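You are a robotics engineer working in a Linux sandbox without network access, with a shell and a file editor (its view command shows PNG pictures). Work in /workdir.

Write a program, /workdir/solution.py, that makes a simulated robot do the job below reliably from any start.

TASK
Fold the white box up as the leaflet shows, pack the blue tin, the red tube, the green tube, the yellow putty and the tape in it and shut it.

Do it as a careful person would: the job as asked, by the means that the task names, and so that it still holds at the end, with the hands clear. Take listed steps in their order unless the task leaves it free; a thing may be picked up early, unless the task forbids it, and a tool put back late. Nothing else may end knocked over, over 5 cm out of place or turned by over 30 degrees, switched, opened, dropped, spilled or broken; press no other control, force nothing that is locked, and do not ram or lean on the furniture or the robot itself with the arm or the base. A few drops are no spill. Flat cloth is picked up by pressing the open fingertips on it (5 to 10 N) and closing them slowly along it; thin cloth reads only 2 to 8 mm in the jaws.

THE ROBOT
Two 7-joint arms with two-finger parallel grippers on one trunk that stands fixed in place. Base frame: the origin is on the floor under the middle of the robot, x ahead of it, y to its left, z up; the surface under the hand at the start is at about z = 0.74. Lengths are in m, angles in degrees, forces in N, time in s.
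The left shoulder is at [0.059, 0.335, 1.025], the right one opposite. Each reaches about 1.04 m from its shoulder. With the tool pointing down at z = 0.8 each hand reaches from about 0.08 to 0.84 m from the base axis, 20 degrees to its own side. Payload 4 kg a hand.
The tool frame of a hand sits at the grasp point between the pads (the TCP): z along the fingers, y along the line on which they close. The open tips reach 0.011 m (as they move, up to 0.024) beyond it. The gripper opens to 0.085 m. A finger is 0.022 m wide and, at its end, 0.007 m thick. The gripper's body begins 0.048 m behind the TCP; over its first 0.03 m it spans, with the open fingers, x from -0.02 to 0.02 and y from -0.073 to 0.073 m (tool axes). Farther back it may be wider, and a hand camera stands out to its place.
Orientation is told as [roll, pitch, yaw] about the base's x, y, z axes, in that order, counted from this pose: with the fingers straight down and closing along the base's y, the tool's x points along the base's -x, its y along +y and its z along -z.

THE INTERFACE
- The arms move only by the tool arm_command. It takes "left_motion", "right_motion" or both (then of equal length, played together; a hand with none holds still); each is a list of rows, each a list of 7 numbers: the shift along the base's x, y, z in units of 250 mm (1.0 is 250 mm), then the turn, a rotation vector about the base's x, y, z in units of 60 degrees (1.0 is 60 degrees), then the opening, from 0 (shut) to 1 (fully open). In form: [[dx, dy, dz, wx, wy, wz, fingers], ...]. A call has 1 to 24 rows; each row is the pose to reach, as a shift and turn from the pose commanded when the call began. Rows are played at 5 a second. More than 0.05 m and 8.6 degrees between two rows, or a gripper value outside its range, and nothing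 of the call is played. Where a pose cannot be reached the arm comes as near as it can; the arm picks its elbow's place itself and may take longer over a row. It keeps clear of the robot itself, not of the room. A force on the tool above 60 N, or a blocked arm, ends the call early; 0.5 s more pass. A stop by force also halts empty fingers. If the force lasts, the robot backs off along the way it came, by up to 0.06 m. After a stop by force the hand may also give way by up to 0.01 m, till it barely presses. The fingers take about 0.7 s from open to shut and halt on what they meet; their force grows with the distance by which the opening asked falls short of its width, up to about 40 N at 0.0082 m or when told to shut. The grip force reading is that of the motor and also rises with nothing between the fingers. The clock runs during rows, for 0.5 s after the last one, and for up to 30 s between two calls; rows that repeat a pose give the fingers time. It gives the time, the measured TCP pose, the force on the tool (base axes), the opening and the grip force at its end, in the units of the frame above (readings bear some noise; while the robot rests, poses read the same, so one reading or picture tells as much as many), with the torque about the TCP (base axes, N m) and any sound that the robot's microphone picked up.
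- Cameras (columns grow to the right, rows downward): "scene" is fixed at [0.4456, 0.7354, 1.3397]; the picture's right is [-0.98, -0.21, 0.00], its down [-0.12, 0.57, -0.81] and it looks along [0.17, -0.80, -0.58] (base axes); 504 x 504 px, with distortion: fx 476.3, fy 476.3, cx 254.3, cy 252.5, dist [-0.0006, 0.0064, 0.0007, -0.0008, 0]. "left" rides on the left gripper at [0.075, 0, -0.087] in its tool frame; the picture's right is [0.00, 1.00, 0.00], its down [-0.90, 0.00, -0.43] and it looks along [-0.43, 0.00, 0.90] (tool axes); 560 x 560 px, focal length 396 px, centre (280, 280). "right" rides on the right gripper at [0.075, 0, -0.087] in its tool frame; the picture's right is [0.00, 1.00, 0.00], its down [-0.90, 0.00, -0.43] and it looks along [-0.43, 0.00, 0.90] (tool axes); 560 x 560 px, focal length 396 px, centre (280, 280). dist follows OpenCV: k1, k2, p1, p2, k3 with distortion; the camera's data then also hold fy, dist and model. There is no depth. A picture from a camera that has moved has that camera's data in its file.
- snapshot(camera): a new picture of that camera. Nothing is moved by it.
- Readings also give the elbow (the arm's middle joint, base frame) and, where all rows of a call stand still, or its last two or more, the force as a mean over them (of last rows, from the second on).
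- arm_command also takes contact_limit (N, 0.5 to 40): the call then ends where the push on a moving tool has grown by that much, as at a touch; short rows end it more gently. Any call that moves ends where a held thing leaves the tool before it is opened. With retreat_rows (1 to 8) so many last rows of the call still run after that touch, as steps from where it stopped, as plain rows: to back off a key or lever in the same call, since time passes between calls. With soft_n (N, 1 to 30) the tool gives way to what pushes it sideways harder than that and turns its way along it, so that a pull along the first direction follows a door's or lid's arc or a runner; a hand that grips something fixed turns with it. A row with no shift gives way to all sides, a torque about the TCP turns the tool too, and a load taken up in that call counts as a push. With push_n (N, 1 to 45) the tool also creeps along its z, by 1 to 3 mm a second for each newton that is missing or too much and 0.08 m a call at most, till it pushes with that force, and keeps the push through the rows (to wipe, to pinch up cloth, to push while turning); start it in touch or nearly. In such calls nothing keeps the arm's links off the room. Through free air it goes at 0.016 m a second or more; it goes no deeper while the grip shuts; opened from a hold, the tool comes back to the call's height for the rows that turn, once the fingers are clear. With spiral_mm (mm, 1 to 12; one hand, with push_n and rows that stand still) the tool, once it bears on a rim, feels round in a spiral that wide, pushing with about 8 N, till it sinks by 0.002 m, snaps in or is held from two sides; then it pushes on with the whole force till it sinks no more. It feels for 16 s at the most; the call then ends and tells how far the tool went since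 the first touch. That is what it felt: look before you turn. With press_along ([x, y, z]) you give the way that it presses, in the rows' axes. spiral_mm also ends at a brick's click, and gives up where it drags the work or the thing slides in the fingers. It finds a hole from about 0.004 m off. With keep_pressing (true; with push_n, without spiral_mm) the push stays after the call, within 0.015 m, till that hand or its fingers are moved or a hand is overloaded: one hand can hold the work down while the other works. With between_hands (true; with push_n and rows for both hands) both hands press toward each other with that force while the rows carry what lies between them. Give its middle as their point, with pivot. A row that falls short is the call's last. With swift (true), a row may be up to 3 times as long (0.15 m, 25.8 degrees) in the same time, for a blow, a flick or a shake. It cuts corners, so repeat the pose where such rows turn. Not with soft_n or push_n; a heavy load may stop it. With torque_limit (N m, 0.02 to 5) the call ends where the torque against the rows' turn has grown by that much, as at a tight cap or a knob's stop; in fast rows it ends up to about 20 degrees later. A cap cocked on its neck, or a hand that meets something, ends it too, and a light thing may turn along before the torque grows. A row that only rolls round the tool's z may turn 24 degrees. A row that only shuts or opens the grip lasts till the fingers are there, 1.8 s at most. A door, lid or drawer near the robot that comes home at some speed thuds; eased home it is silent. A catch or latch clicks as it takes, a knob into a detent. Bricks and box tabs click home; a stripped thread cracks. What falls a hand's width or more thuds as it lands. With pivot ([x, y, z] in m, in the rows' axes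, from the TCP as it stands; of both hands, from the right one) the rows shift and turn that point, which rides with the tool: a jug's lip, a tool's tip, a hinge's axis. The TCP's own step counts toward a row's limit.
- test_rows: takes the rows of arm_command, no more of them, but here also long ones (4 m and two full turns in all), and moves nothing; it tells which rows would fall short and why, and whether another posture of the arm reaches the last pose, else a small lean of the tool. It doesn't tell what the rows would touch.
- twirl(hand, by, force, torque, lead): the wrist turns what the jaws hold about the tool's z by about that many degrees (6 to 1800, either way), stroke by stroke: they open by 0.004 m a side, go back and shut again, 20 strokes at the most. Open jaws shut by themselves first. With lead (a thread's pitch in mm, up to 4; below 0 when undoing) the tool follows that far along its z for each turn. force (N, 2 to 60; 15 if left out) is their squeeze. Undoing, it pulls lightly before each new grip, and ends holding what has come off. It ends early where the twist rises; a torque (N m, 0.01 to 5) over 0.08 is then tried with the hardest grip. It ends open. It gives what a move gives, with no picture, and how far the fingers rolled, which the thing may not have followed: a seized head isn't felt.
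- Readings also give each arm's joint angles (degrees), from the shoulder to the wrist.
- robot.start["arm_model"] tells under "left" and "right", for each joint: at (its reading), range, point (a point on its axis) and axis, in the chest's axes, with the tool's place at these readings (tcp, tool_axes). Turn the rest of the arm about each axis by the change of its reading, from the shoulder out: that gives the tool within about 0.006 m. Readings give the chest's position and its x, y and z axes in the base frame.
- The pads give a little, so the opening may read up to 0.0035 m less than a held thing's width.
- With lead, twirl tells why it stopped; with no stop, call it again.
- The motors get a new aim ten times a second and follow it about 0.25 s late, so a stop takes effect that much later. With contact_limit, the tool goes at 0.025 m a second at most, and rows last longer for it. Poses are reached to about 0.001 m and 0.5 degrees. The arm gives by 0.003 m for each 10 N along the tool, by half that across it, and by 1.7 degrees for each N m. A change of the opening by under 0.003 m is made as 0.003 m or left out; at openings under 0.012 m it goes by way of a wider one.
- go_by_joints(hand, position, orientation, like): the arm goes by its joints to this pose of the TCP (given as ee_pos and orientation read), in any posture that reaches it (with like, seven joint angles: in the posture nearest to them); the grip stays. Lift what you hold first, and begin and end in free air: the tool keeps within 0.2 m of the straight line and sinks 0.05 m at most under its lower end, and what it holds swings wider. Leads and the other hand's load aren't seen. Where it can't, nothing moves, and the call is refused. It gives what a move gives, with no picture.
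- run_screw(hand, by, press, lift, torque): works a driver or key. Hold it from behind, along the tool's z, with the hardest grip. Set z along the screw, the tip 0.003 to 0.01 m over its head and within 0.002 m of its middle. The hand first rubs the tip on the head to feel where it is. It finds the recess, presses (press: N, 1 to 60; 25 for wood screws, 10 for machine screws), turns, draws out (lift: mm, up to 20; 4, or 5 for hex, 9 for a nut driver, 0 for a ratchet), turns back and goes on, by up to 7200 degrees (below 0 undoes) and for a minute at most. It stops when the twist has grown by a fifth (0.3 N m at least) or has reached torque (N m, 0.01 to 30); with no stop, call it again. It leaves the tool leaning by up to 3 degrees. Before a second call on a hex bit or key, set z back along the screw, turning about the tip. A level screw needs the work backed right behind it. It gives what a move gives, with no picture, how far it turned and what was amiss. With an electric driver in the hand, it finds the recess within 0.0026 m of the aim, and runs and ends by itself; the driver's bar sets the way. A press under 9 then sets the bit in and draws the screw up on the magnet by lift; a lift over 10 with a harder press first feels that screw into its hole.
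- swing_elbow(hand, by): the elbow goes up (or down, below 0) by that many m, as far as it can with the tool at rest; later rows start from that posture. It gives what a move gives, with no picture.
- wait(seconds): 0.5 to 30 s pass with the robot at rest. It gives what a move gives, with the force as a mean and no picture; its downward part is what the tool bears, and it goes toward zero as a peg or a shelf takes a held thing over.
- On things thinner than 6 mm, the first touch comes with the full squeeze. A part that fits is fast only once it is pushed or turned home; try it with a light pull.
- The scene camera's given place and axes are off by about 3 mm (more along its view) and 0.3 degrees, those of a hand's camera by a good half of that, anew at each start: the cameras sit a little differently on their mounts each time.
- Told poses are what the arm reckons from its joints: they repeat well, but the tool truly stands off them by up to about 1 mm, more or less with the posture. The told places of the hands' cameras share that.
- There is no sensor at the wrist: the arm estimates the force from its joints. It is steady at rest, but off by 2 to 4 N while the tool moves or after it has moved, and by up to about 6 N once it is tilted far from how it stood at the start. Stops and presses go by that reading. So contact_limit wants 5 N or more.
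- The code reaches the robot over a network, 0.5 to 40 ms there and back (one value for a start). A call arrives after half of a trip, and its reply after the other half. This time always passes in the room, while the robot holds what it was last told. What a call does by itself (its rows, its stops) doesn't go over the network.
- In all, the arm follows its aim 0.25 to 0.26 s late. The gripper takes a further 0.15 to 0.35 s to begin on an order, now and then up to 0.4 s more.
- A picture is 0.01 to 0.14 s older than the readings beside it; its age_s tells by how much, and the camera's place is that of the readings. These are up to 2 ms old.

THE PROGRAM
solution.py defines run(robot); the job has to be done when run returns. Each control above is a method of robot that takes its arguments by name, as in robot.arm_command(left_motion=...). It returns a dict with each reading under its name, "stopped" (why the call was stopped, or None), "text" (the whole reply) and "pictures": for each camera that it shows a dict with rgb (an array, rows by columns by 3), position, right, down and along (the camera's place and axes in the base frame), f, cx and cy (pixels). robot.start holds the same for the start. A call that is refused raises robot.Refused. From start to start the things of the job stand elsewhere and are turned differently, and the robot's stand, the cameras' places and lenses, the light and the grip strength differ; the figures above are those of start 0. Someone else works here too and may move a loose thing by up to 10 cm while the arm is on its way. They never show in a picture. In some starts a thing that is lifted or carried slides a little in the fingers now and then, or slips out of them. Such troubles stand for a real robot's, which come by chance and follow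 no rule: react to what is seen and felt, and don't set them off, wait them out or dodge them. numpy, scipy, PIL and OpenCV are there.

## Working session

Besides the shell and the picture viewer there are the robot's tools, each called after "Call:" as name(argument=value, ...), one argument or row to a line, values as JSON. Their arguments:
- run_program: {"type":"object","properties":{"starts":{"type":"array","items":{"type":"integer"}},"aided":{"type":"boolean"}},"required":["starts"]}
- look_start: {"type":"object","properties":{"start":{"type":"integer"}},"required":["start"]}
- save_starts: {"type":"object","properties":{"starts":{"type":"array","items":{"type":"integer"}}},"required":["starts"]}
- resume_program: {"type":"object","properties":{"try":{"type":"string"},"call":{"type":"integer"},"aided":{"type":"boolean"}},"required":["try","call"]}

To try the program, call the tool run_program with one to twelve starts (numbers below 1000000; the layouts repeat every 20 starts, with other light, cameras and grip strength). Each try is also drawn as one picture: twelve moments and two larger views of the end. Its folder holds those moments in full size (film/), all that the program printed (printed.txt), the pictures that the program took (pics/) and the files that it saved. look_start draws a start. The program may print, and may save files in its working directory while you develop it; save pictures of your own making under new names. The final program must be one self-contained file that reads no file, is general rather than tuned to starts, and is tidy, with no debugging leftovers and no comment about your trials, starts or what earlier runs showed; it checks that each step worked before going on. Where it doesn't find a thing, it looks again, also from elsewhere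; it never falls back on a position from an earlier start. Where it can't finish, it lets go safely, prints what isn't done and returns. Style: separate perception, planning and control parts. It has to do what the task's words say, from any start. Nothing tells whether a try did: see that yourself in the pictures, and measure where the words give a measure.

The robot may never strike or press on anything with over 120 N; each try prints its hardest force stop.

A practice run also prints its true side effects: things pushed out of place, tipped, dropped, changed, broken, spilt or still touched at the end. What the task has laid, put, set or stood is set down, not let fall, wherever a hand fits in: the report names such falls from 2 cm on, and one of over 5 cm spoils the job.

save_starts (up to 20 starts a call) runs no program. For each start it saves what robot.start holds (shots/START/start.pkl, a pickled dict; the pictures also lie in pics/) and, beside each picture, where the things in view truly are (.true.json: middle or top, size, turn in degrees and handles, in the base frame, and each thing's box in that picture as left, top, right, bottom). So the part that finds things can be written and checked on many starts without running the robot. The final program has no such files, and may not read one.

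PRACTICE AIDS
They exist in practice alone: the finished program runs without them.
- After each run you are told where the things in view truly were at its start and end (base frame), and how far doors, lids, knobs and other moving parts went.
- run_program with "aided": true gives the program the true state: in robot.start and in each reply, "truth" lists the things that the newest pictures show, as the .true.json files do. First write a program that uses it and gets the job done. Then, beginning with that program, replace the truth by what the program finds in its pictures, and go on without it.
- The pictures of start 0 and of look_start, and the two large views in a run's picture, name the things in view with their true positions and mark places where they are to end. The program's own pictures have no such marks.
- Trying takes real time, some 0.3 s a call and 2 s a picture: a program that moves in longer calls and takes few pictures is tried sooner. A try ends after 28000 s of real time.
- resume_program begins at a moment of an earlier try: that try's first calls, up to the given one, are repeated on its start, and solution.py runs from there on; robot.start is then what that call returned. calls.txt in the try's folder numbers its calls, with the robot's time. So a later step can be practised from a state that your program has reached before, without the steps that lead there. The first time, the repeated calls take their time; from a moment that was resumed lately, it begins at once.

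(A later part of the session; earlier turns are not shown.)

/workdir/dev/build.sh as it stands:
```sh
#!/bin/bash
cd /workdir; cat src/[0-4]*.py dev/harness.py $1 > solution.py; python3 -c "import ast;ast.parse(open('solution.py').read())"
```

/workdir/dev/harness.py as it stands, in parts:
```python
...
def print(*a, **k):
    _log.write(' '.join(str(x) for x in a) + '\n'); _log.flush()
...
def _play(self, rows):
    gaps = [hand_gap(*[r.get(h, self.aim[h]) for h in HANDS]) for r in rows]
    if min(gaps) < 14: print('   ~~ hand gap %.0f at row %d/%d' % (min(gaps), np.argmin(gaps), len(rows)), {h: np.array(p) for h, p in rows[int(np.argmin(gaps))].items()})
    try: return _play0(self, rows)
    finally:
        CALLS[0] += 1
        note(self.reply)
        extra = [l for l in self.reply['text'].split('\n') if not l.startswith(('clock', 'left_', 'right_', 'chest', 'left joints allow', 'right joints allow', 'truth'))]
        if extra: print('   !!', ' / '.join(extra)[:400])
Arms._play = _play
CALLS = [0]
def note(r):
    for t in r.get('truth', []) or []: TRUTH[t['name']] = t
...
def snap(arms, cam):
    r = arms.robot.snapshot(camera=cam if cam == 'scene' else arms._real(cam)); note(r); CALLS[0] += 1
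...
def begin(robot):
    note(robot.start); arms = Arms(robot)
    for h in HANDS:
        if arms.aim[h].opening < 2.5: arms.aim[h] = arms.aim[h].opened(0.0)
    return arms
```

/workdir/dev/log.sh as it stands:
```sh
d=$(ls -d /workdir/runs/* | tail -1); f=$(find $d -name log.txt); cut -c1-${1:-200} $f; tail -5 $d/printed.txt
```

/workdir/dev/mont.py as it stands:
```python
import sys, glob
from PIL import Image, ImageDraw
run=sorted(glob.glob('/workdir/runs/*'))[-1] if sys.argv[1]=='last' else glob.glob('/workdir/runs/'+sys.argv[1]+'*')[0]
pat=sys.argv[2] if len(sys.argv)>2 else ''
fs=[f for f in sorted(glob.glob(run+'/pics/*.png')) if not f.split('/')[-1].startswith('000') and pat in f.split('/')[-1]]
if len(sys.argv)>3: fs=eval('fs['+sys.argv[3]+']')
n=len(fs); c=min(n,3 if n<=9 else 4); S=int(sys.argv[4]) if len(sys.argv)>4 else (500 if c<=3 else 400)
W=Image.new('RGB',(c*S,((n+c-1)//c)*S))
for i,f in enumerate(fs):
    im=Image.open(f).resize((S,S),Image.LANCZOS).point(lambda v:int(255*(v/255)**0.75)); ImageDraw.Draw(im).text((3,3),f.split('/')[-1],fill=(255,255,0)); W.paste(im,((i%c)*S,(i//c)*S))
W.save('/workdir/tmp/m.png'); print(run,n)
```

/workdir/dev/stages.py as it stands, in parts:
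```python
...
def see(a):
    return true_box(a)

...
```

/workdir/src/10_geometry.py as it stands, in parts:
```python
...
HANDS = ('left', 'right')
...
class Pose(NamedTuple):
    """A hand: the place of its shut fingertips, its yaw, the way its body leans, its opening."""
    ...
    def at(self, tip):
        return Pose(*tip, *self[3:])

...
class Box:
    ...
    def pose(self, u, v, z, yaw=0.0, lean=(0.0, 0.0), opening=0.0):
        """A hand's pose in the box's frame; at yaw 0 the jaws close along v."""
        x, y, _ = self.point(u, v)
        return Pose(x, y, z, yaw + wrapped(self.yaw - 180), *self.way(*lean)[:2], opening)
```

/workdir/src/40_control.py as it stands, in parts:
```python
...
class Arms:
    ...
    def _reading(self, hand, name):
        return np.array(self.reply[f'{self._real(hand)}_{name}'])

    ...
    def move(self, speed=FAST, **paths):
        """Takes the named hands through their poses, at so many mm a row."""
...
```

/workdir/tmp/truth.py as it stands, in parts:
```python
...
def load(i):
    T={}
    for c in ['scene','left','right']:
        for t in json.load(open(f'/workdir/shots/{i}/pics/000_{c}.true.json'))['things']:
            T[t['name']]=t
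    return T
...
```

View /workdir/runs/016_start9/film.png

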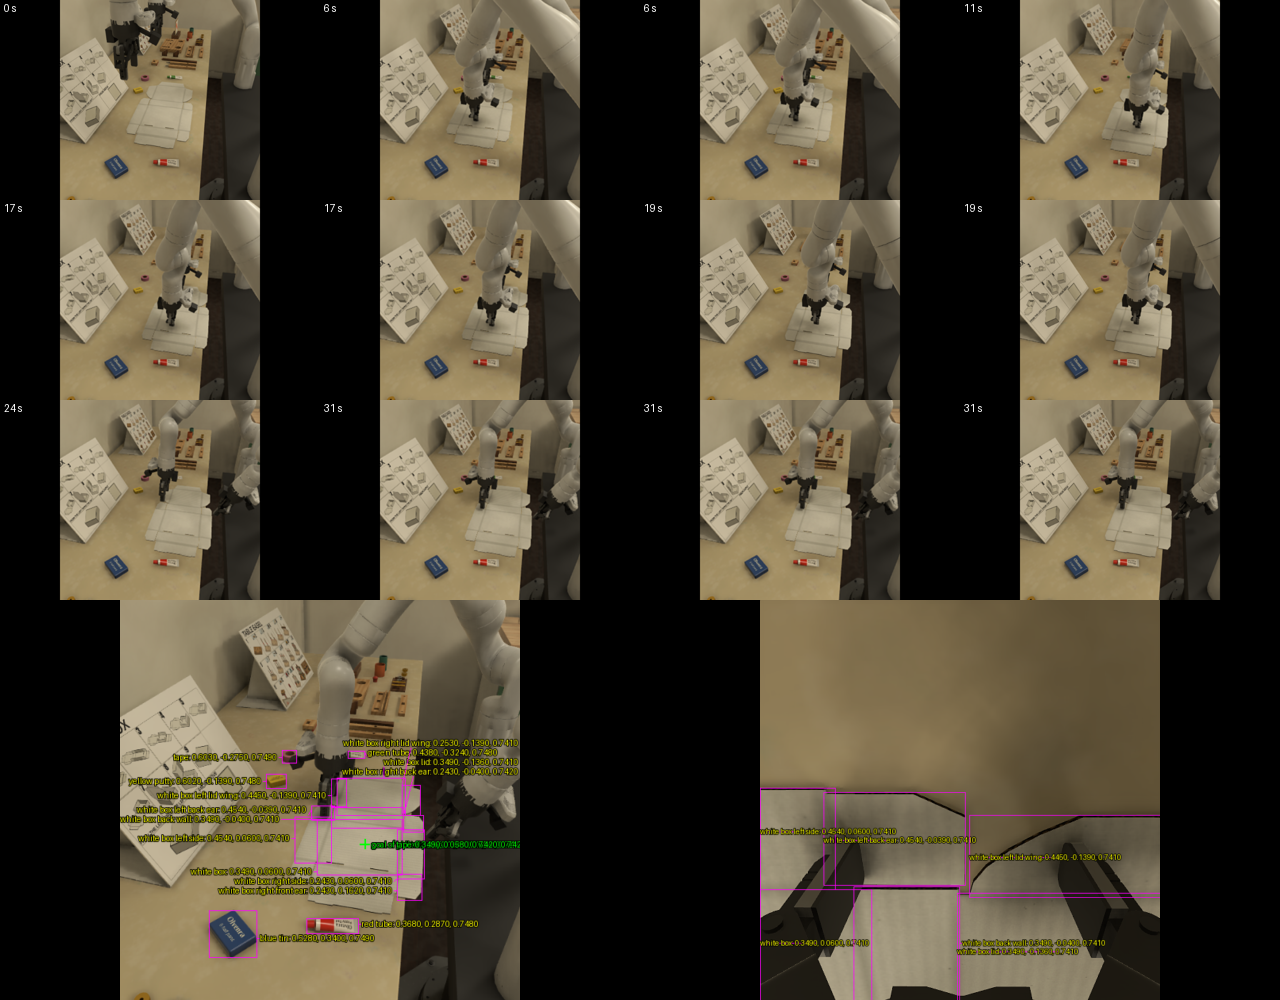

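```bash
cd /workdir && cat > dev/e2.py <<'E'
def el(a, tag=''):
    print(tag, *[(h, a._reading(h, 'elbow') * 1000, a._reading(h, 'joint angles').round()) for h in HANDS])
def run(robot):
    a = begin(robot); el(a)
    box = see(a)
    a.move(left=box.pose(140, 50, 30, 0, (25, -8)), right=Pose(450, -150, 200, -180, 0, 0, 85)); el(a)
    a.move(right=Pose(350, -150, 400, -180, 75, 0, 85)); snap(a, 'right'); el(a)
    a.move(right=Pose(350, -100, 550, -180, 85, 0, 85)); snap(a, 'right'); el(a)
    for z in (10, 0, -10):
        a.move(left=box.pose(150, 50, z, 0, (25, -8))); el(a)
    print(a.reply['text'])
E
dev/build.sh "dev/stages.py dev/e2.py"
```

```text
(no output)
```

Call:
resume_program(
  try="015_start9",
  call=17,
)

```text
start 9: the program crashed; ended at 19 s after 0 calls; force stops 0; side effects: none; picture: runs/017_start9/film.png
truly, at the start (base frame, m): white box middle [0.435, 0.039, 0.741], turned -179.0 degrees; blue tin middle [0.528, 0.34, 0.749], turned 142.0 degrees; white box inside top [0.435, 0.037, 0.742], turned -179.0 degrees; red tube middle [0.368, 0.287, 0.748], turned 13.0 degrees; green tube middle [0.438, -0.324, 0.748], turned 13.0 degrees; yellow putty middle [0.602, -0.139, 0.748], turned 39.0 degrees; tape middle [0.603, -0.275, 0.749], turned 103.0 degrees; white box left lid wing middle [0.535, -0.158, 0.741], turned to 0.0 degrees (shut 90.0, open 0.0); white box lid middle [0.439, -0.157, 0.741], turned to 0.0 degrees (shut 90.0, open 0.0); white box lid flap middle [0.441, -0.248, 0.741], turned to 0.0 degrees (shut 90.0, open 0.0); white box left back ear middle [0.542, -0.059, 0.741], turned to 0.0 degrees (shut 90.0, open 0.0); white box inner wall middle [0.432, 0.192, 0.741], turned to -0.0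 degrees (shut 90.0, open 0.0); white box back wall middle [0.437, -0.061, 0.741], turned to -0.0 degrees (shut 90.0, open 0.0); white box left front ear middle [0.539, 0.142, 0.741], turned to -0.0 degrees (shut 90.0, open 0.0); white box wall top middle [0.433, 0.166, 0.741], turned to -0.0 degrees (shut 90.0, open 0.0); white box front wall middle [0.433, 0.139, 0.741], turned to -0.0 degrees (shut 90.0, open 0.0)
truly, at the end (base frame, m): white box middle [0.349, 0.06, 0.741], turned -180.0 degrees; blue tin middle [0.528, 0.34, 0.749], turned 142.0 degrees; white box inside top [0.349, 0.058, 0.743], turned -180.0 degrees; red tube middle [0.368, 0.287, 0.748], turned 13.0 degrees; yellow putty middle [0.602, -0.139, 0.748], turned 39.0 degrees; tape middle [0.603, -0.275, 0.749], turned 103.0 degrees; white box lid middle [0.349, -0.136, 0.741], turned to 0.0 degrees (shut 90.0, open 0.0); white box front wall middle [0.348, 0.16, 0.741], turned to 0.0 degrees (shut 90.0, open 0.0); white box left lid wing middle [0.445, -0.139, 0.741], turned to 0.6 degrees (shut 90.0, open 0.0); white box lid flap middle [0.349, -0.227, 0.741], turned to 0.3 degrees (shut 90.0, open 0.0); white box wall top middle [0.348, 0.187, 0.741], turned to 0.0 degrees (shut 90.0, open 0.0); white box left side middle [0.454, 0.06, 0.741], turned to 0.3 degrees (shut 90.0, open 0.0); white box back wall middle [0.349, -0.04, 0.741], turned to -0.0 degrees (shut 90.0, open 0.0); white box right lid wing middle [0.253, -0.139, 0.741], turned to 0.5 degrees (shut 90.0, open 0.0); white box left front ear middle [0.454, 0.162, 0.741], turned to 0.0 degrees (shut 90.0, open 0.0); white box inner wall middle [0.348, 0.214, 0.741], turned to -0.0 degrees (shut 90.0, open 0.0)
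truly, parts that move: white box left lid wing turns from 90 (shut) to 0 (open) degrees: 0 at the start, 0 to 0.6 on the way, 0.6 at the end; white box lid turns from 90 (shut) to 0 (open) degrees: 0 at the start, 0 to 0 on the way, 0 at the end; white box lid flap turns from 90 (shut) to 0 (open) degrees: 0 at the start, 0 to 0.3 on the way, 0.3 at the end; white box left back ear turns from 90 (shut) to 0 (open) degrees: 0 at the start, 0 to 0 on the way, 0 at the end; white box inner wall turns from 90 (shut) to 0 (open) degrees: -0 at the start, -0 to -0 on the way, -0 at the end; white box back wall turns from 90 (shut) to 0 (open) degrees: -0 at the start, -0 to -0 on the way, -0 at the end; white box left front ear turns from 90 (shut) to 0 (open) degrees: -0 at the start, -0 to -0 on the way, 0 at the end; white box wall top turns from 90 (shut) to 0 (open) degrees: -0 at the start, -0 to -0 on the way, 0 at the end
Traceback (most recent call last):
  File "solution.py", line 454, in run
    box = see(a)
  File "solution.py", line 398, in see
    return true_box(a)
  File "solution.py", line 364, in true_box
    f = arms.flip; t = TRUTH['white box']
                       ~~~~~^^^^^^^^^^^^^
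KeyError: 'white box'
```

Call:
resume_program(
  try="015_start9",
  call=17,
  aided=true,
)

```text
start 9: the program crashed; ended at 26 s after 2 calls; force stops 0; side effects: none; picture: runs/018_start9/film.png
truly, at the start (base frame, m): white box middle [0.435, 0.039, 0.741], turned -179.0 degrees; blue tin middle [0.528, 0.34, 0.749], turned 142.0 degrees; white box inside top [0.435, 0.037, 0.742], turned -179.0 degrees; red tube middle [0.368, 0.287, 0.748], turned 13.0 degrees; green tube middle [0.438, -0.324, 0.748], turned 13.0 degrees; yellow putty middle [0.602, -0.139, 0.748], turned 39.0 degrees; tape middle [0.603, -0.275, 0.749], turned 103.0 degrees; white box left lid wing middle [0.535, -0.158, 0.741], turned to 0.0 degrees (shut 90.0, open 0.0); white box lid middle [0.439, -0.157, 0.741], turned to 0.0 degrees (shut 90.0, open 0.0); white box lid flap middle [0.441, -0.248, 0.741], turned to 0.0 degrees (shut 90.0, open 0.0); white box left back ear middle [0.542, -0.059, 0.741], turned to 0.0 degrees (shut 90.0, open 0.0); white box inner wall middle [0.432, 0.192, 0.741], turned to -0.0 degrees (shut 90.0, open 0.0); white box back wall middle [0.437, -0.061, 0.741], turned to -0.0 degrees (shut 90.0, open 0.0); white box left front ear middle [0.539, 0.142, 0.741], turned to -0.0 degrees (shut 90.0, open 0.0); white box wall top middle [0.433, 0.166, 0.741], turned to -0.0 degrees (shut 90.0, open 0.0); white box front wall middle [0.433, 0.139, 0.741], turned to -0.0 degrees (shut 90.0, open 0.0)
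truly, at the end (base frame, m): white box middle [0.349, 0.06, 0.741], turned -180.0 degrees; blue tin middle [0.528, 0.34, 0.749], turned 142.0 degrees; white box inside top [0.349, 0.058, 0.743], turned -180.0 degrees; red tube middle [0.368, 0.287, 0.748], turned 13.0 degrees; green tube middle [0.438, -0.324, 0.748], turned 13.0 degrees; yellow putty middle [0.602, -0.139, 0.748], turned 39.0 degrees; tape middle [0.603, -0.275, 0.749], turned 103.0 degrees; white box right side middle [0.243, 0.06, 0.741], turned to 0.3 degrees (shut 90.0, open 0.0); white box right back ear middle [0.243, -0.04, 0.742], turned to 0.3 degrees (shut 90.0, open 0.0); white box right front ear middle [0.243, 0.161, 0.741], turned to 0.0 degrees (shut 90.0, open 0.0); white box back wall middle [0.349, -0.04, 0.741], turned to -0.0 degrees (shut 90.0, open 0.0); white box right lid wing middle [0.253, -0.139, 0.741], turned to 0.5 degrees (shut 90.0, open 0.0); white box front wall middle [0.348, 0.16, 0.741], turned to 0.0 degrees (shut 90.0, open 0.0); white box lid middle [0.349, -0.136, 0.741], turned to 0.0 degrees (shut 90.0, open 0.0); white box wall top middle [0.348, 0.187, 0.741], turned to 0.0 degrees (shut 90.0, open 0.0); white box inner wall middle [0.348, 0.214, 0.741], turned to -0.0 degrees (shut 90.0, open 0.0)
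truly, parts that move: white box left lid wing turns from 90 (shut) to 0 (open) degrees: 0 at the start, 0 to 0.6 on the way, 0.6 at the end; white box lid turns from 90 (shut) to 0 (open) degrees: 0 at the start, 0 to 0 on the way, 0 at the end; white box lid flap turns from 90 (shut) to 0 (open) degrees: 0 at the start, 0 to 0.3 on the way, 0.3 at the end; white box left back ear turns from 90 (shut) to 0 (open) degrees: 0 at the start, 0 to 0.2 on the way, 0.2 at the end; white box inner wall turns from 90 (shut) to 0 (open) degrees: -0 at the start, -0 to -0 on the way, -0 at the end; white box back wall turns from 90 (shut) to 0 (open) degrees: -0 at the start, -0 to -0 on the way, -0 at the end; white box left front ear turns from 90 (shut) to 0 (open) degrees: -0 at the start, -0 to -0 on the way, 0 at the end; white box wall top turns from 90 (shut) to 0 (open) degrees: -0 at the start, -0 to -0 on the way, 0 at the end
Traceback (most recent call last):
  File "solution.py", line 456, in run
    a.move(right=Pose(350, -150, 400, -180, 75, 0, 85)); snap(a, 'right'); el(a)
    ~~~~~~^^^^^^^^^^^^^^^^^^^^^^^^^^^^^^^^^^^^^^^^^^^^^
  File "solution.py", line 282, in move
    halted = self._play(rows[:count])
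  File "solution.py", line 349, in _play
    try: return _play0(self, rows)
                ~~~~~~^^^^^^^^^^^^
  File "solution.py", line 303, in _play
    raise Trouble(why or 'a pose is out of reach')
<run_path>.Trouble: a pose is out of reach
```

```bash
cd /workdir && dev/log.sh 260 | grep -v "^truth" | head -40; python3 dev/mont.py last
```

```text
 ('left', array([ 299.1,  279.2, 1366.7]), array([ 13.,  36., -24., 123.,  16.,  18., 134.])) ('right', array([ 317. , -352.9, 1357. ]), array([ -4.,  38., -38., 127.,  40.,  21., 116.]))
 ('left', array([ -59.,   96., 1353.]), array([118.,  38.,  42., 139.,  -4.,   0.,  98.])) ('right', array([ 198.1, -267.9, 1417.9]), array([ 26.,  21.,   2.,  96.,  -1.,  63., -24.]))
   !! right hand out of reach, approached as far as the arm can: row 6 (row 6: joint 6 at its end (1 is at the shoulder); short by 0.016 m and 6.0 degrees)
    try: return _play0(self, rows)
                ~~~~~~^^^^^^^^^^^^
  File "solution.py", line 303, in _play
    raise Trouble(why or 'a pose is out of reach')
<run_path>.Trouble: a pose is out of reach
/workdir/runs/018_start9 1
```

View /workdir/tmp/m.png

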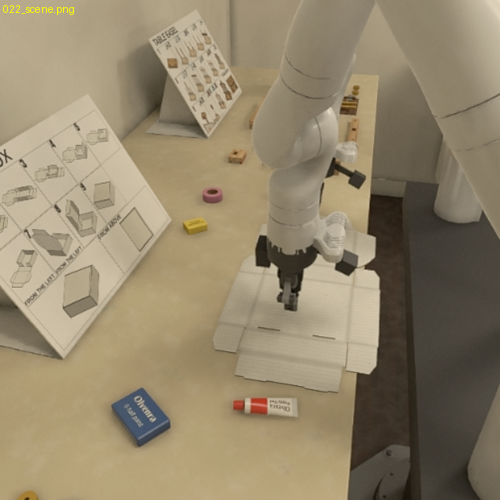

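```bash
cd /workdir && python3 - <<'E'
s=open('dev/harness.py').read()
s=s.replace("        CALLS[0] += 1\n        note(self.reply)","        CALLS[0] += 1\n        note(self.reply)\n        JLOG.append(({h: [tuple(r[h]) for r in rows] for h in rows[0]}, {h: self._reading(h, 'joint angles') for h in HANDS})); _pickle.dump(JLOG, open('jlog.pkl', 'wb'))")
s=s.replace("CALLS = [0]","CALLS = [0]; JLOG = []\nimport pickle as _pickle")
s=s.replace("    return arms\n","    JLOG.append(({}, {h: arms._reading(h, 'joint angles') for h in HANDS}))\n    return arms\n")
open('dev/harness.py','w').write(s)
E
cat > dev/e2.py <<'E'
def run(robot):
    a = begin(robot)
    def mv(**k):
        try: a.move(**k)
        except Trouble as e: print(e)
    rng = np.random.default_rng(0)
    mv(left=Pose(450, 200, 120), right=Pose(450, -200, 120))
    for i in range(3): mv(left=[a.aim['left']] * 10)
    for i in range(22):
        P = {}
        for h, s in (('left', 1), ('right', -1)):
            P[h] = Pose(rng.uniform(300, 430), s * rng.uniform(110, 170), 100, s * rng.choice([0, 90, 180]), rng.uniform(-25, 20), s * rng.uniform(-5, 20))
        mv(**P)
        if i % 4 == 0: mv(**{h: [a.aim[h]] * 10 for h in HANDS})
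    mv(left=Pose(450, 250, 150), right=Pose(400, -100, 350, -180, 50, 0, 85)); snap(a, 'right')
    mv(right=Pose(330, -100, 600, -180, 60, 0, 85)); snap(a, 'right')
E
dev/build.sh "dev/stages.py dev/e2.py"
```

```text
(no output)
```

Call:
run_program(
  starts=[9],
)

```text
start 9: the program ran to its end; ended at 116 s after 36 calls; force stops 0; side effects: none; picture: runs/019_start9/film.png
truly, at the start (base frame, m): white box middle [0.435, 0.039, 0.741], turned -179.0 degrees; blue tin middle [0.528, 0.34, 0.749], turned 142.0 degrees; white box inside top [0.435, 0.037, 0.742], turned -179.0 degrees; red tube middle [0.368, 0.287, 0.748], turned 13.0 degrees; green tube middle [0.438, -0.324, 0.748], turned 13.0 degrees; yellow putty middle [0.602, -0.139, 0.748], turned 39.0 degrees; tape middle [0.603, -0.275, 0.749], turned 103.0 degrees; white box left lid wing middle [0.535, -0.158, 0.741], turned to 0.0 degrees (shut 90.0, open 0.0); white box lid middle [0.439, -0.157, 0.741], turned to 0.0 degrees (shut 90.0, open 0.0); white box lid flap middle [0.441, -0.248, 0.741], turned to 0.0 degrees (shut 90.0, open 0.0); white box left back ear middle [0.542, -0.059, 0.741], turned to 0.0 degrees (shut 90.0, open 0.0); white box inner wall middle [0.432, 0.192, 0.741], turned to -0.0 degrees (shut 90.0, open 0.0); white box back wall middle [0.437, -0.061, 0.741], turned to -0.0 degrees (shut 90.0, open 0.0); white box left front ear middle [0.539, 0.142, 0.741], turned to -0.0 degrees (shut 90.0, open 0.0); white box wall top middle [0.433, 0.166, 0.741], turned to -0.0 degrees (shut 90.0, open 0.0); white box front wall middle [0.433, 0.139, 0.741], turned to -0.0 degrees (shut 90.0, open 0.0)
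truly, at the end (base frame, m): white box middle [0.435, 0.039, 0.741], turned -179.0 degrees; blue tin middle [0.528, 0.34, 0.749], turned 142.0 degrees; white box inside top [0.435, 0.037, 0.742], turned -179.0 degrees; red tube middle [0.368, 0.287, 0.748], turned 13.0 degrees; green tube middle [0.438, -0.324, 0.748], turned 13.0 degrees; yellow putty middle [0.602, -0.139, 0.748], turned 39.0 degrees; white box inner wall middle [0.432, 0.192, 0.741], turned to -0.0 degrees (shut 90.0, open 0.0); white box wall top middle [0.433, 0.166, 0.741], turned to -0.0 degrees (shut 90.0, open 0.0); white box front wall middle [0.433, 0.139, 0.741], turned to -0.0 degrees (shut 90.0, open 0.0); white box left front ear middle [0.539, 0.142, 0.741], turned to -0.0 degrees (shut 90.0, open 0.0); white box right front ear middle [0.328, 0.138, 0.741], turned to -0.0 degrees (shut 90.0, open 0.0); white box left side middle [0.541, 0.041, 0.741], turned to -0.0 degrees (shut 90.0, open 0.0); white box right side middle [0.33, 0.037, 0.741], turned to -0.0 degrees (shut 90.0, open 0.0); frame thumb nut middle [0.448, 0.48, 0.746], turned -90.0 degrees; frame thumb nut middle [0.502, 0.48, 0.746], turned -90.0 degrees; frame thumb nut middle [0.556, 0.48, 0.746], turned -90.0 degrees
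truly, parts that move: white box left lid wing turns from 90 (shut) to 0 (open) degrees: 0 at the start, 0 to 0 on the way, 0 at the end; white box lid turns from 90 (shut) to 0 (open) degrees: 0 at the start, 0 to 0 on the way, 0 at the end; white box lid flap turns from 90 (shut) to 0 (open) degrees: 0 at the start, 0 to 0 on the way, 0 at the end; white box left back ear turns from 90 (shut) to 0 (open) degrees: 0 at the start, 0 to 0 on the way, 0 at the end; white box inner wall turns from 90 (shut) to 0 (open) degrees: -0 at the start, -0 to -0 on the way, -0 at the end; white box back wall turns from 90 (shut) to 0 (open) degrees: -0 at the start, -0 to -0 on the way, -0 at the end; white box left front ear turns from 90 (shut) to 0 (open) degrees: -0 at the start, -0 to -0 on the way, -0 at the end; white box wall top turns from 90 (shut) to 0 (open) degrees: -0 at the start, -0 to -0 on the way, -0 at the end
```

```bash
cd /workdir && dev/log.sh 260 | head -20; python3 dev/mont.py last; python3 - <<'E'
import pickle,glob,numpy as np
np.set_printoptions(precision=0,suppress=True,linewidth=200)
L=pickle.load(open(glob.glob('runs/019*/**/jlog.pkl',recursive=True)[0],'rb'))
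for r,j in L: print(len(r.get('left',[])), np.array(r['left'][-1]) if 'left' in r else '', j['left'])
E
```

```text
   !! left hand out of reach, approached as far as the arm can: row 10 (row 10: joint 4 at its end (1 is at the shoulder); short by 0.006 m and 2.0 degrees)
a pose is out of reach
   !! right hand out of reach, approached as far as the arm can: row 20 (row 20: joint 6 at its end (1 is at the shoulder); short by 0.008 m and 4.0 degrees)
a pose is out of reach
   !! right hand out of reach, approached as far as the arm can: row 1 (row 1: joint 6 at its end (1 is at the shoulder); short by 0.032 m and 3.0 degrees)
a pose is out of reach
/workdir/runs/019_start9 2
0  [ -4.  23. -28.  80.  11.  80. 156.]
5 [450. 200. 120.   0.   0.   0.   0.] [ -1.  28. -27. 106.  16.  49. 146.]
10 [450. 200. 120.   0.   0.   0.   0.] [ -1.  28. -27. 106.  16.  49. 146.]
10 [450. 200. 120.   0.   0.   0.   0.] [ -1.  28. -27. 106.  16.  49. 146.]
10 [450. 200. 120.   0.   0.   0.   0.] [ -1.  28. -27. 106.  16.  49. 146.]
4 [383. 126. 100.   0. -24.  15.   0.] [ 43.  16.  13. 145.  23. -11. 125.]
10 [383. 126. 100.   0. -24.  15.   0.] [ 43.  16.  13. 145.  23. -11. 125.]
24 [422. 159. 100. 180.  14.  -4.   0.] [ 42.  37.  28.  96. -18.  66.  -7.]
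13 [339. 135. 100.  90. -19.  12.   0.] [ 46.  12.  10. 145.   0.   1.  53.]
12 [428. 151. 100. 180.   6.   5.   0.] [ 36.  30.  22. 106. -21.  52.  -2.]
23 [363. 163. 100.   0.  -9.   9.   0.] [  1.  18. -28. 132.  11.  21. 144.]
10 [363. 163. 100.   0.  -9.   9.   0.] [  1.  18. -28. 132.  10.  21. 144.]
23 [416. 124. 100. 180. -21.  16.   0.] [  9.  20. -22. 136. -68.  -4.  41.]
5 [344. 119. 100. 180.  11.   1.   0.] [ 34.  27.   4. 111. -10.  52. -23.]
12 [375. 128. 100. 180. -16.  19.   0.] [  0.  18. -28. 139. -34.   2.   9.]
23 [357. 167. 100.   0.  -6.  11.   0.] [-24.  27. -59. 130.  37.  29. 119.]
10 [357. 167. 100.   0.  -6.  11.   0.] [-24.  27. -59. 130.  37.  29. 119.]
12 [365. 142. 100.   0.  -6.  13.   0.] [-21.  29. -58. 129.  37.  26. 117.]
24 [421. 168. 100. 180.  14.  20.   0.] [ -3.  34. -14. 104. -17.  54.   2.]
23 [407. 139. 100.   0.  11.  18.   0.] [-27.  49. -64. 107.  27.  52. 135.]
12 [305. 154. 100.   0. -24.  13.   0.] [  3.  13. -31. 145.  49.   4. 100.]
10 [327. 151. 100.   0. -16.  14.   0.] [  3.  13. -31. 145.  49.   4. 100.]
12 [309. 160. 100.  90. -10.   6.   0.] [ 18.  12. -20. 138.  15.  20.  39.]
12 [415. 124. 100.   0. -12.  10.   0.] [ -7.  28. -46. 124.  43.  26. 110.]
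23 [354. 159. 100. 180.  18.   4.   0.] [ 15.  31.  -6. 107.  -9.  58. -16.]
12 [353. 165. 100. 180.  12.   5.   0.] [ 15.  26.  -6. 114.  -9.  50. -15.]
10 [353. 165. 100. 180.  12.   5.   0.] [ 15.  26.  -6. 114.  -9.  50. -15.]
23 [385. 126. 100. 180.  17.  -2.   0.] [ 24.  35.  -4.  97.  -4.  64. -25.]
4 [364. 169. 100. 180. -11.   2.   0.] [ 35.  15.   3. 132.   9.  22. -40.]
23 [429. 129. 100.   0.  15.  15.   0.] [-21.  52. -62.  98.  27.  60. 135.]
12 [412. 125. 100.  90.   5.  13.   0.] [ -6.  33. -36. 110.   6.  42.  61.]
10 [412. 125. 100.  90.   5.  13.   0.] [ -6.  33. -36. 110.   6.  42.  61.]
13 [375. 122. 100. 180.  -1.  -3.   0.] [ 37.  24.   1. 115.   4.  42. -39.]
23 [450. 250. 150.   0.   0.   0.   0.] [-16.  27. -42. 107.  22.  54. 120.]
0  [-16.  27. -42. 108.  22.  54. 120.]
```

```bash
cd /workdir && cat > dev/kin.py <<'E'
import numpy as np, pickle
from scipy.spatial.transform import Rotation as Rot
_m = pickle.load(open('/workdir/shots/9/start.pkl', 'rb'))['arm_model']
CH = np.array([0, 0, 1.0248])
def _rot(a, t):
    K = np.array([[0, -a[2], a[1]], [a[2], 0, -a[0]], [-a[1], a[0], 0]]); return np.eye(3) + np.sin(t) * K + (1 - np.cos(t)) * K @ K
class Arm:
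    def __init__(s, h):
        m = _m[h]; s.at = np.radians(m['at']); s.P = np.array(m['point']) + CH; s.A = np.array(m['axis']); s.A /= np.linalg.norm(s.A, axis=1)[:, None]
        s.tcp = np.array(m['tcp']) + CH; s.R = Rot.from_matrix(np.array(m['tool_axes']).T).as_matrix(); s.lim = np.radians(m['range'])
    def fk(s, q):
        R = np.eye(3); t = np.zeros(3); P = []; A = []
        for i in range(7):
            P.append(R @ s.P[i] + t); A.append(R @ s.A[i])
            r = _rot(s.A[i], q[i] - s.at[i]); t = t + R @ (s.P[i] - r @ s.P[i]); R = R @ r
        return R @ s.tcp + t, R @ s.R, np.array(P), np.array(A)
    def ik(s, q, p, R, W=np.ones(7), pull=0.0, home=None, it=6):
        for k in range(it):
            x, r, P, A = s.fk(q)
            e = np.r_[p - x, Rot.from_matrix(R @ r.T).as_rotvec()]
            if np.abs(e).max() < 1e-4 and k: break
            J = np.vstack([np.cross(A, x - P).T, A.T]); w = W.copy()
            for _ in range(3):
                Jp = (J * w).T @ np.linalg.inv((J * w) @ J.T + 1e-5 * np.eye(6)); dq = Jp @ e
                if k == 0 and pull: dq = dq + (np.eye(7) - Jp @ J) @ (home - q) * pull
                bad = ((q + dq < s.lim[:, 0]) | (q + dq > s.lim[:, 1])) & (w > 1e-6)
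                if not bad.any(): break
                w = np.where(bad, 1e-7, w)
            q = np.clip(q + dq * min(1, 0.2 / max(np.abs(dq).max(), 1e-9)), s.lim[:, 0], s.lim[:, 1])
        x, r, P, A = s.fk(q)
        return q, np.linalg.norm(p - x) * 1000 + np.degrees(Rot.from_matrix(R @ r.T).magnitude())
ARM = {h: Arm(h) for h in ('left', 'right')}
def target(pose):
    lean = Rot.from_rotvec([-pose[5], pose[4], 0], degrees=True).as_matrix(); R = lean @ _rot([0, 0, 1], np.radians(pose[3])) @ np.diag([-1., 1, -1])
    return (np.array(pose[:3]) + [0, 0, 740] - R[:, 2] * 24) / 1000, R
if __name__ == '__main__':
    import glob
    np.set_printoptions(precision=0, suppress=True, linewidth=200)
    L = pickle.load(open(glob.glob('/workdir/runs/019*/**/jlog.pkl', recursive=True)[0], 'rb'))
    for h in ('left',):
        for i in range(1, 33):
            q = np.radians(L[i - 1][1][h])
            for pose in L[i][0].get(h, []): q, err = ARM[h].ik(q, *target(pose))
            print(L[i][1][h], np.degrees(q) - L[i][1][h], '%.1f' % err)
E
python3 dev/kin.py
```

```text
[ -1.  28. -27. 106.  16.  49. 146.] [ 1. -0.  1.  0. -0. -0.  0.] 0.0
[ -1.  28. -27. 106.  16.  49. 146.] [ 0. -0.  0.  0.  0.  0. -0.] 0.0
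[ -1.  28. -27. 106.  16.  49. 146.] [ 0. -0.  0.  0.  0.  0. -0.] 0.0
[ -1.  28. -27. 106.  16.  49. 146.] [ 0. -0.  0.  0.  0.  0. -0.] 0.0
[ 43.  16.  13. 145.  23. -11. 125.] [-1. -0. -1. -0.  0.  1. -0.] 0.0
[ 43.  16.  13. 145.  23. -11. 125.] [-1. -0. -1. -0.  0.  1. -0.] 0.0
[ 42.  37.  28.  96. -18.  66.  -7.] [-1. -0. -2. -0.  1. -0. -1.] 0.0
[ 46.  12.  10. 145.   0.   1.  53.] [-1.  0. -1. -0. -1. -0.  1.] 0.0
[ 36.  30.  22. 106. -21.  52.  -2.] [-1. -0. -1.  0.  0. -0. -1.] 0.0
[  1.  18. -28. 132.  11.  21. 144.] [ 0. -0.  0.  0.  0. -0. -1.] 0.0
[  1.  18. -28. 132.  10.  21. 144.] [ 0. -0.  0.  0.  0. -0. -0.] 0.0
[  9.  20. -22. 136. -68.  -4.  41.] [ 0. -0.  0. -0.  3.  0. -3.] 0.0
[ 34.  27.   4. 111. -10.  52. -23.] [ 24.   3.  34.   1. -18.   5.  19.] 0.0
[  0.  18. -28. 139. -34.   2.   9.] [ 1. -0.  1.  0. -2.  0.  1.] 0.0
[-24.  27. -59. 130.  37.  29. 119.] [-1.  0. -1.  0.  1.  0. -1.] 0.0
[-24.  27. -59. 130.  37.  29. 119.] [-0. -0. -0.  0.  0. -0. -0.] 0.0
[-21.  29. -58. 129.  37.  26. 117.] [ 0. -0.  0.  0.  0. -0.  0.] 0.0
[ -3.  34. -14. 104. -17.  54.   2.] [ 0. -0.  1. -0. -0.  0.  0.] 0.0
[-27.  49. -64. 107.  27.  52. 135.] [-0.  0. -1.  0.  1. -0. -1.] 0.0
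[  3.  13. -31. 145.  49.   4. 100.] [-32.  18. -60.  -1.  38.  37. -48.] 67.7
[  3.  13. -31. 145.  49.   4. 100.] [ -6.   1.  -7.   0.  15.   2. -15.] 0.0
[ 18.  12. -20. 138.  15.  20.  39.] [ 0. -0.  0.  0. -1. -0.  1.] 0.0
[ -7.  28. -46. 124.  43.  26. 110.] [ 2. -1.  3.  0. -3. -1.  3.] 0.0
[ 15.  31.  -6. 107.  -9.  58. -16.] [ 1. -0.  1. -0. -0.  0. -0.] 0.0
[ 15.  26.  -6. 114.  -9.  50. -15.] [ 0. -0. -0.  0.  0.  0. -0.] 0.0
[ 15.  26.  -6. 114.  -9.  50. -15.] [ 0. -0. -0.  0.  0.  0. -0.] 0.0
[ 24.  35.  -4.  97.  -4.  64. -25.] [-0.  0. -0. -0. -0.  0.  0.] 0.0
[ 35.  15.   3. 132.   9.  22. -40.] [ 0.  0.  0. -0.  0.  1. -0.] 0.0
[-21.  52. -62.  98.  27.  60. 135.] [-0.  0. -1.  0.  1.  0. -1.] 0.0
[ -6.  33. -36. 110.   6.  42.  61.] [ 0. -0.  0. -0.  0.  0. -0.] 0.0
[ -6.  33. -36. 110.   6.  42.  61.] [ 0. -0.  0. -0.  0.  1. -0.] 0.0
[ 37.  24.   1. 115.   4.  42. -39.] [-0.  0. -0. -0. -0.  0.  0.] 0.0
```

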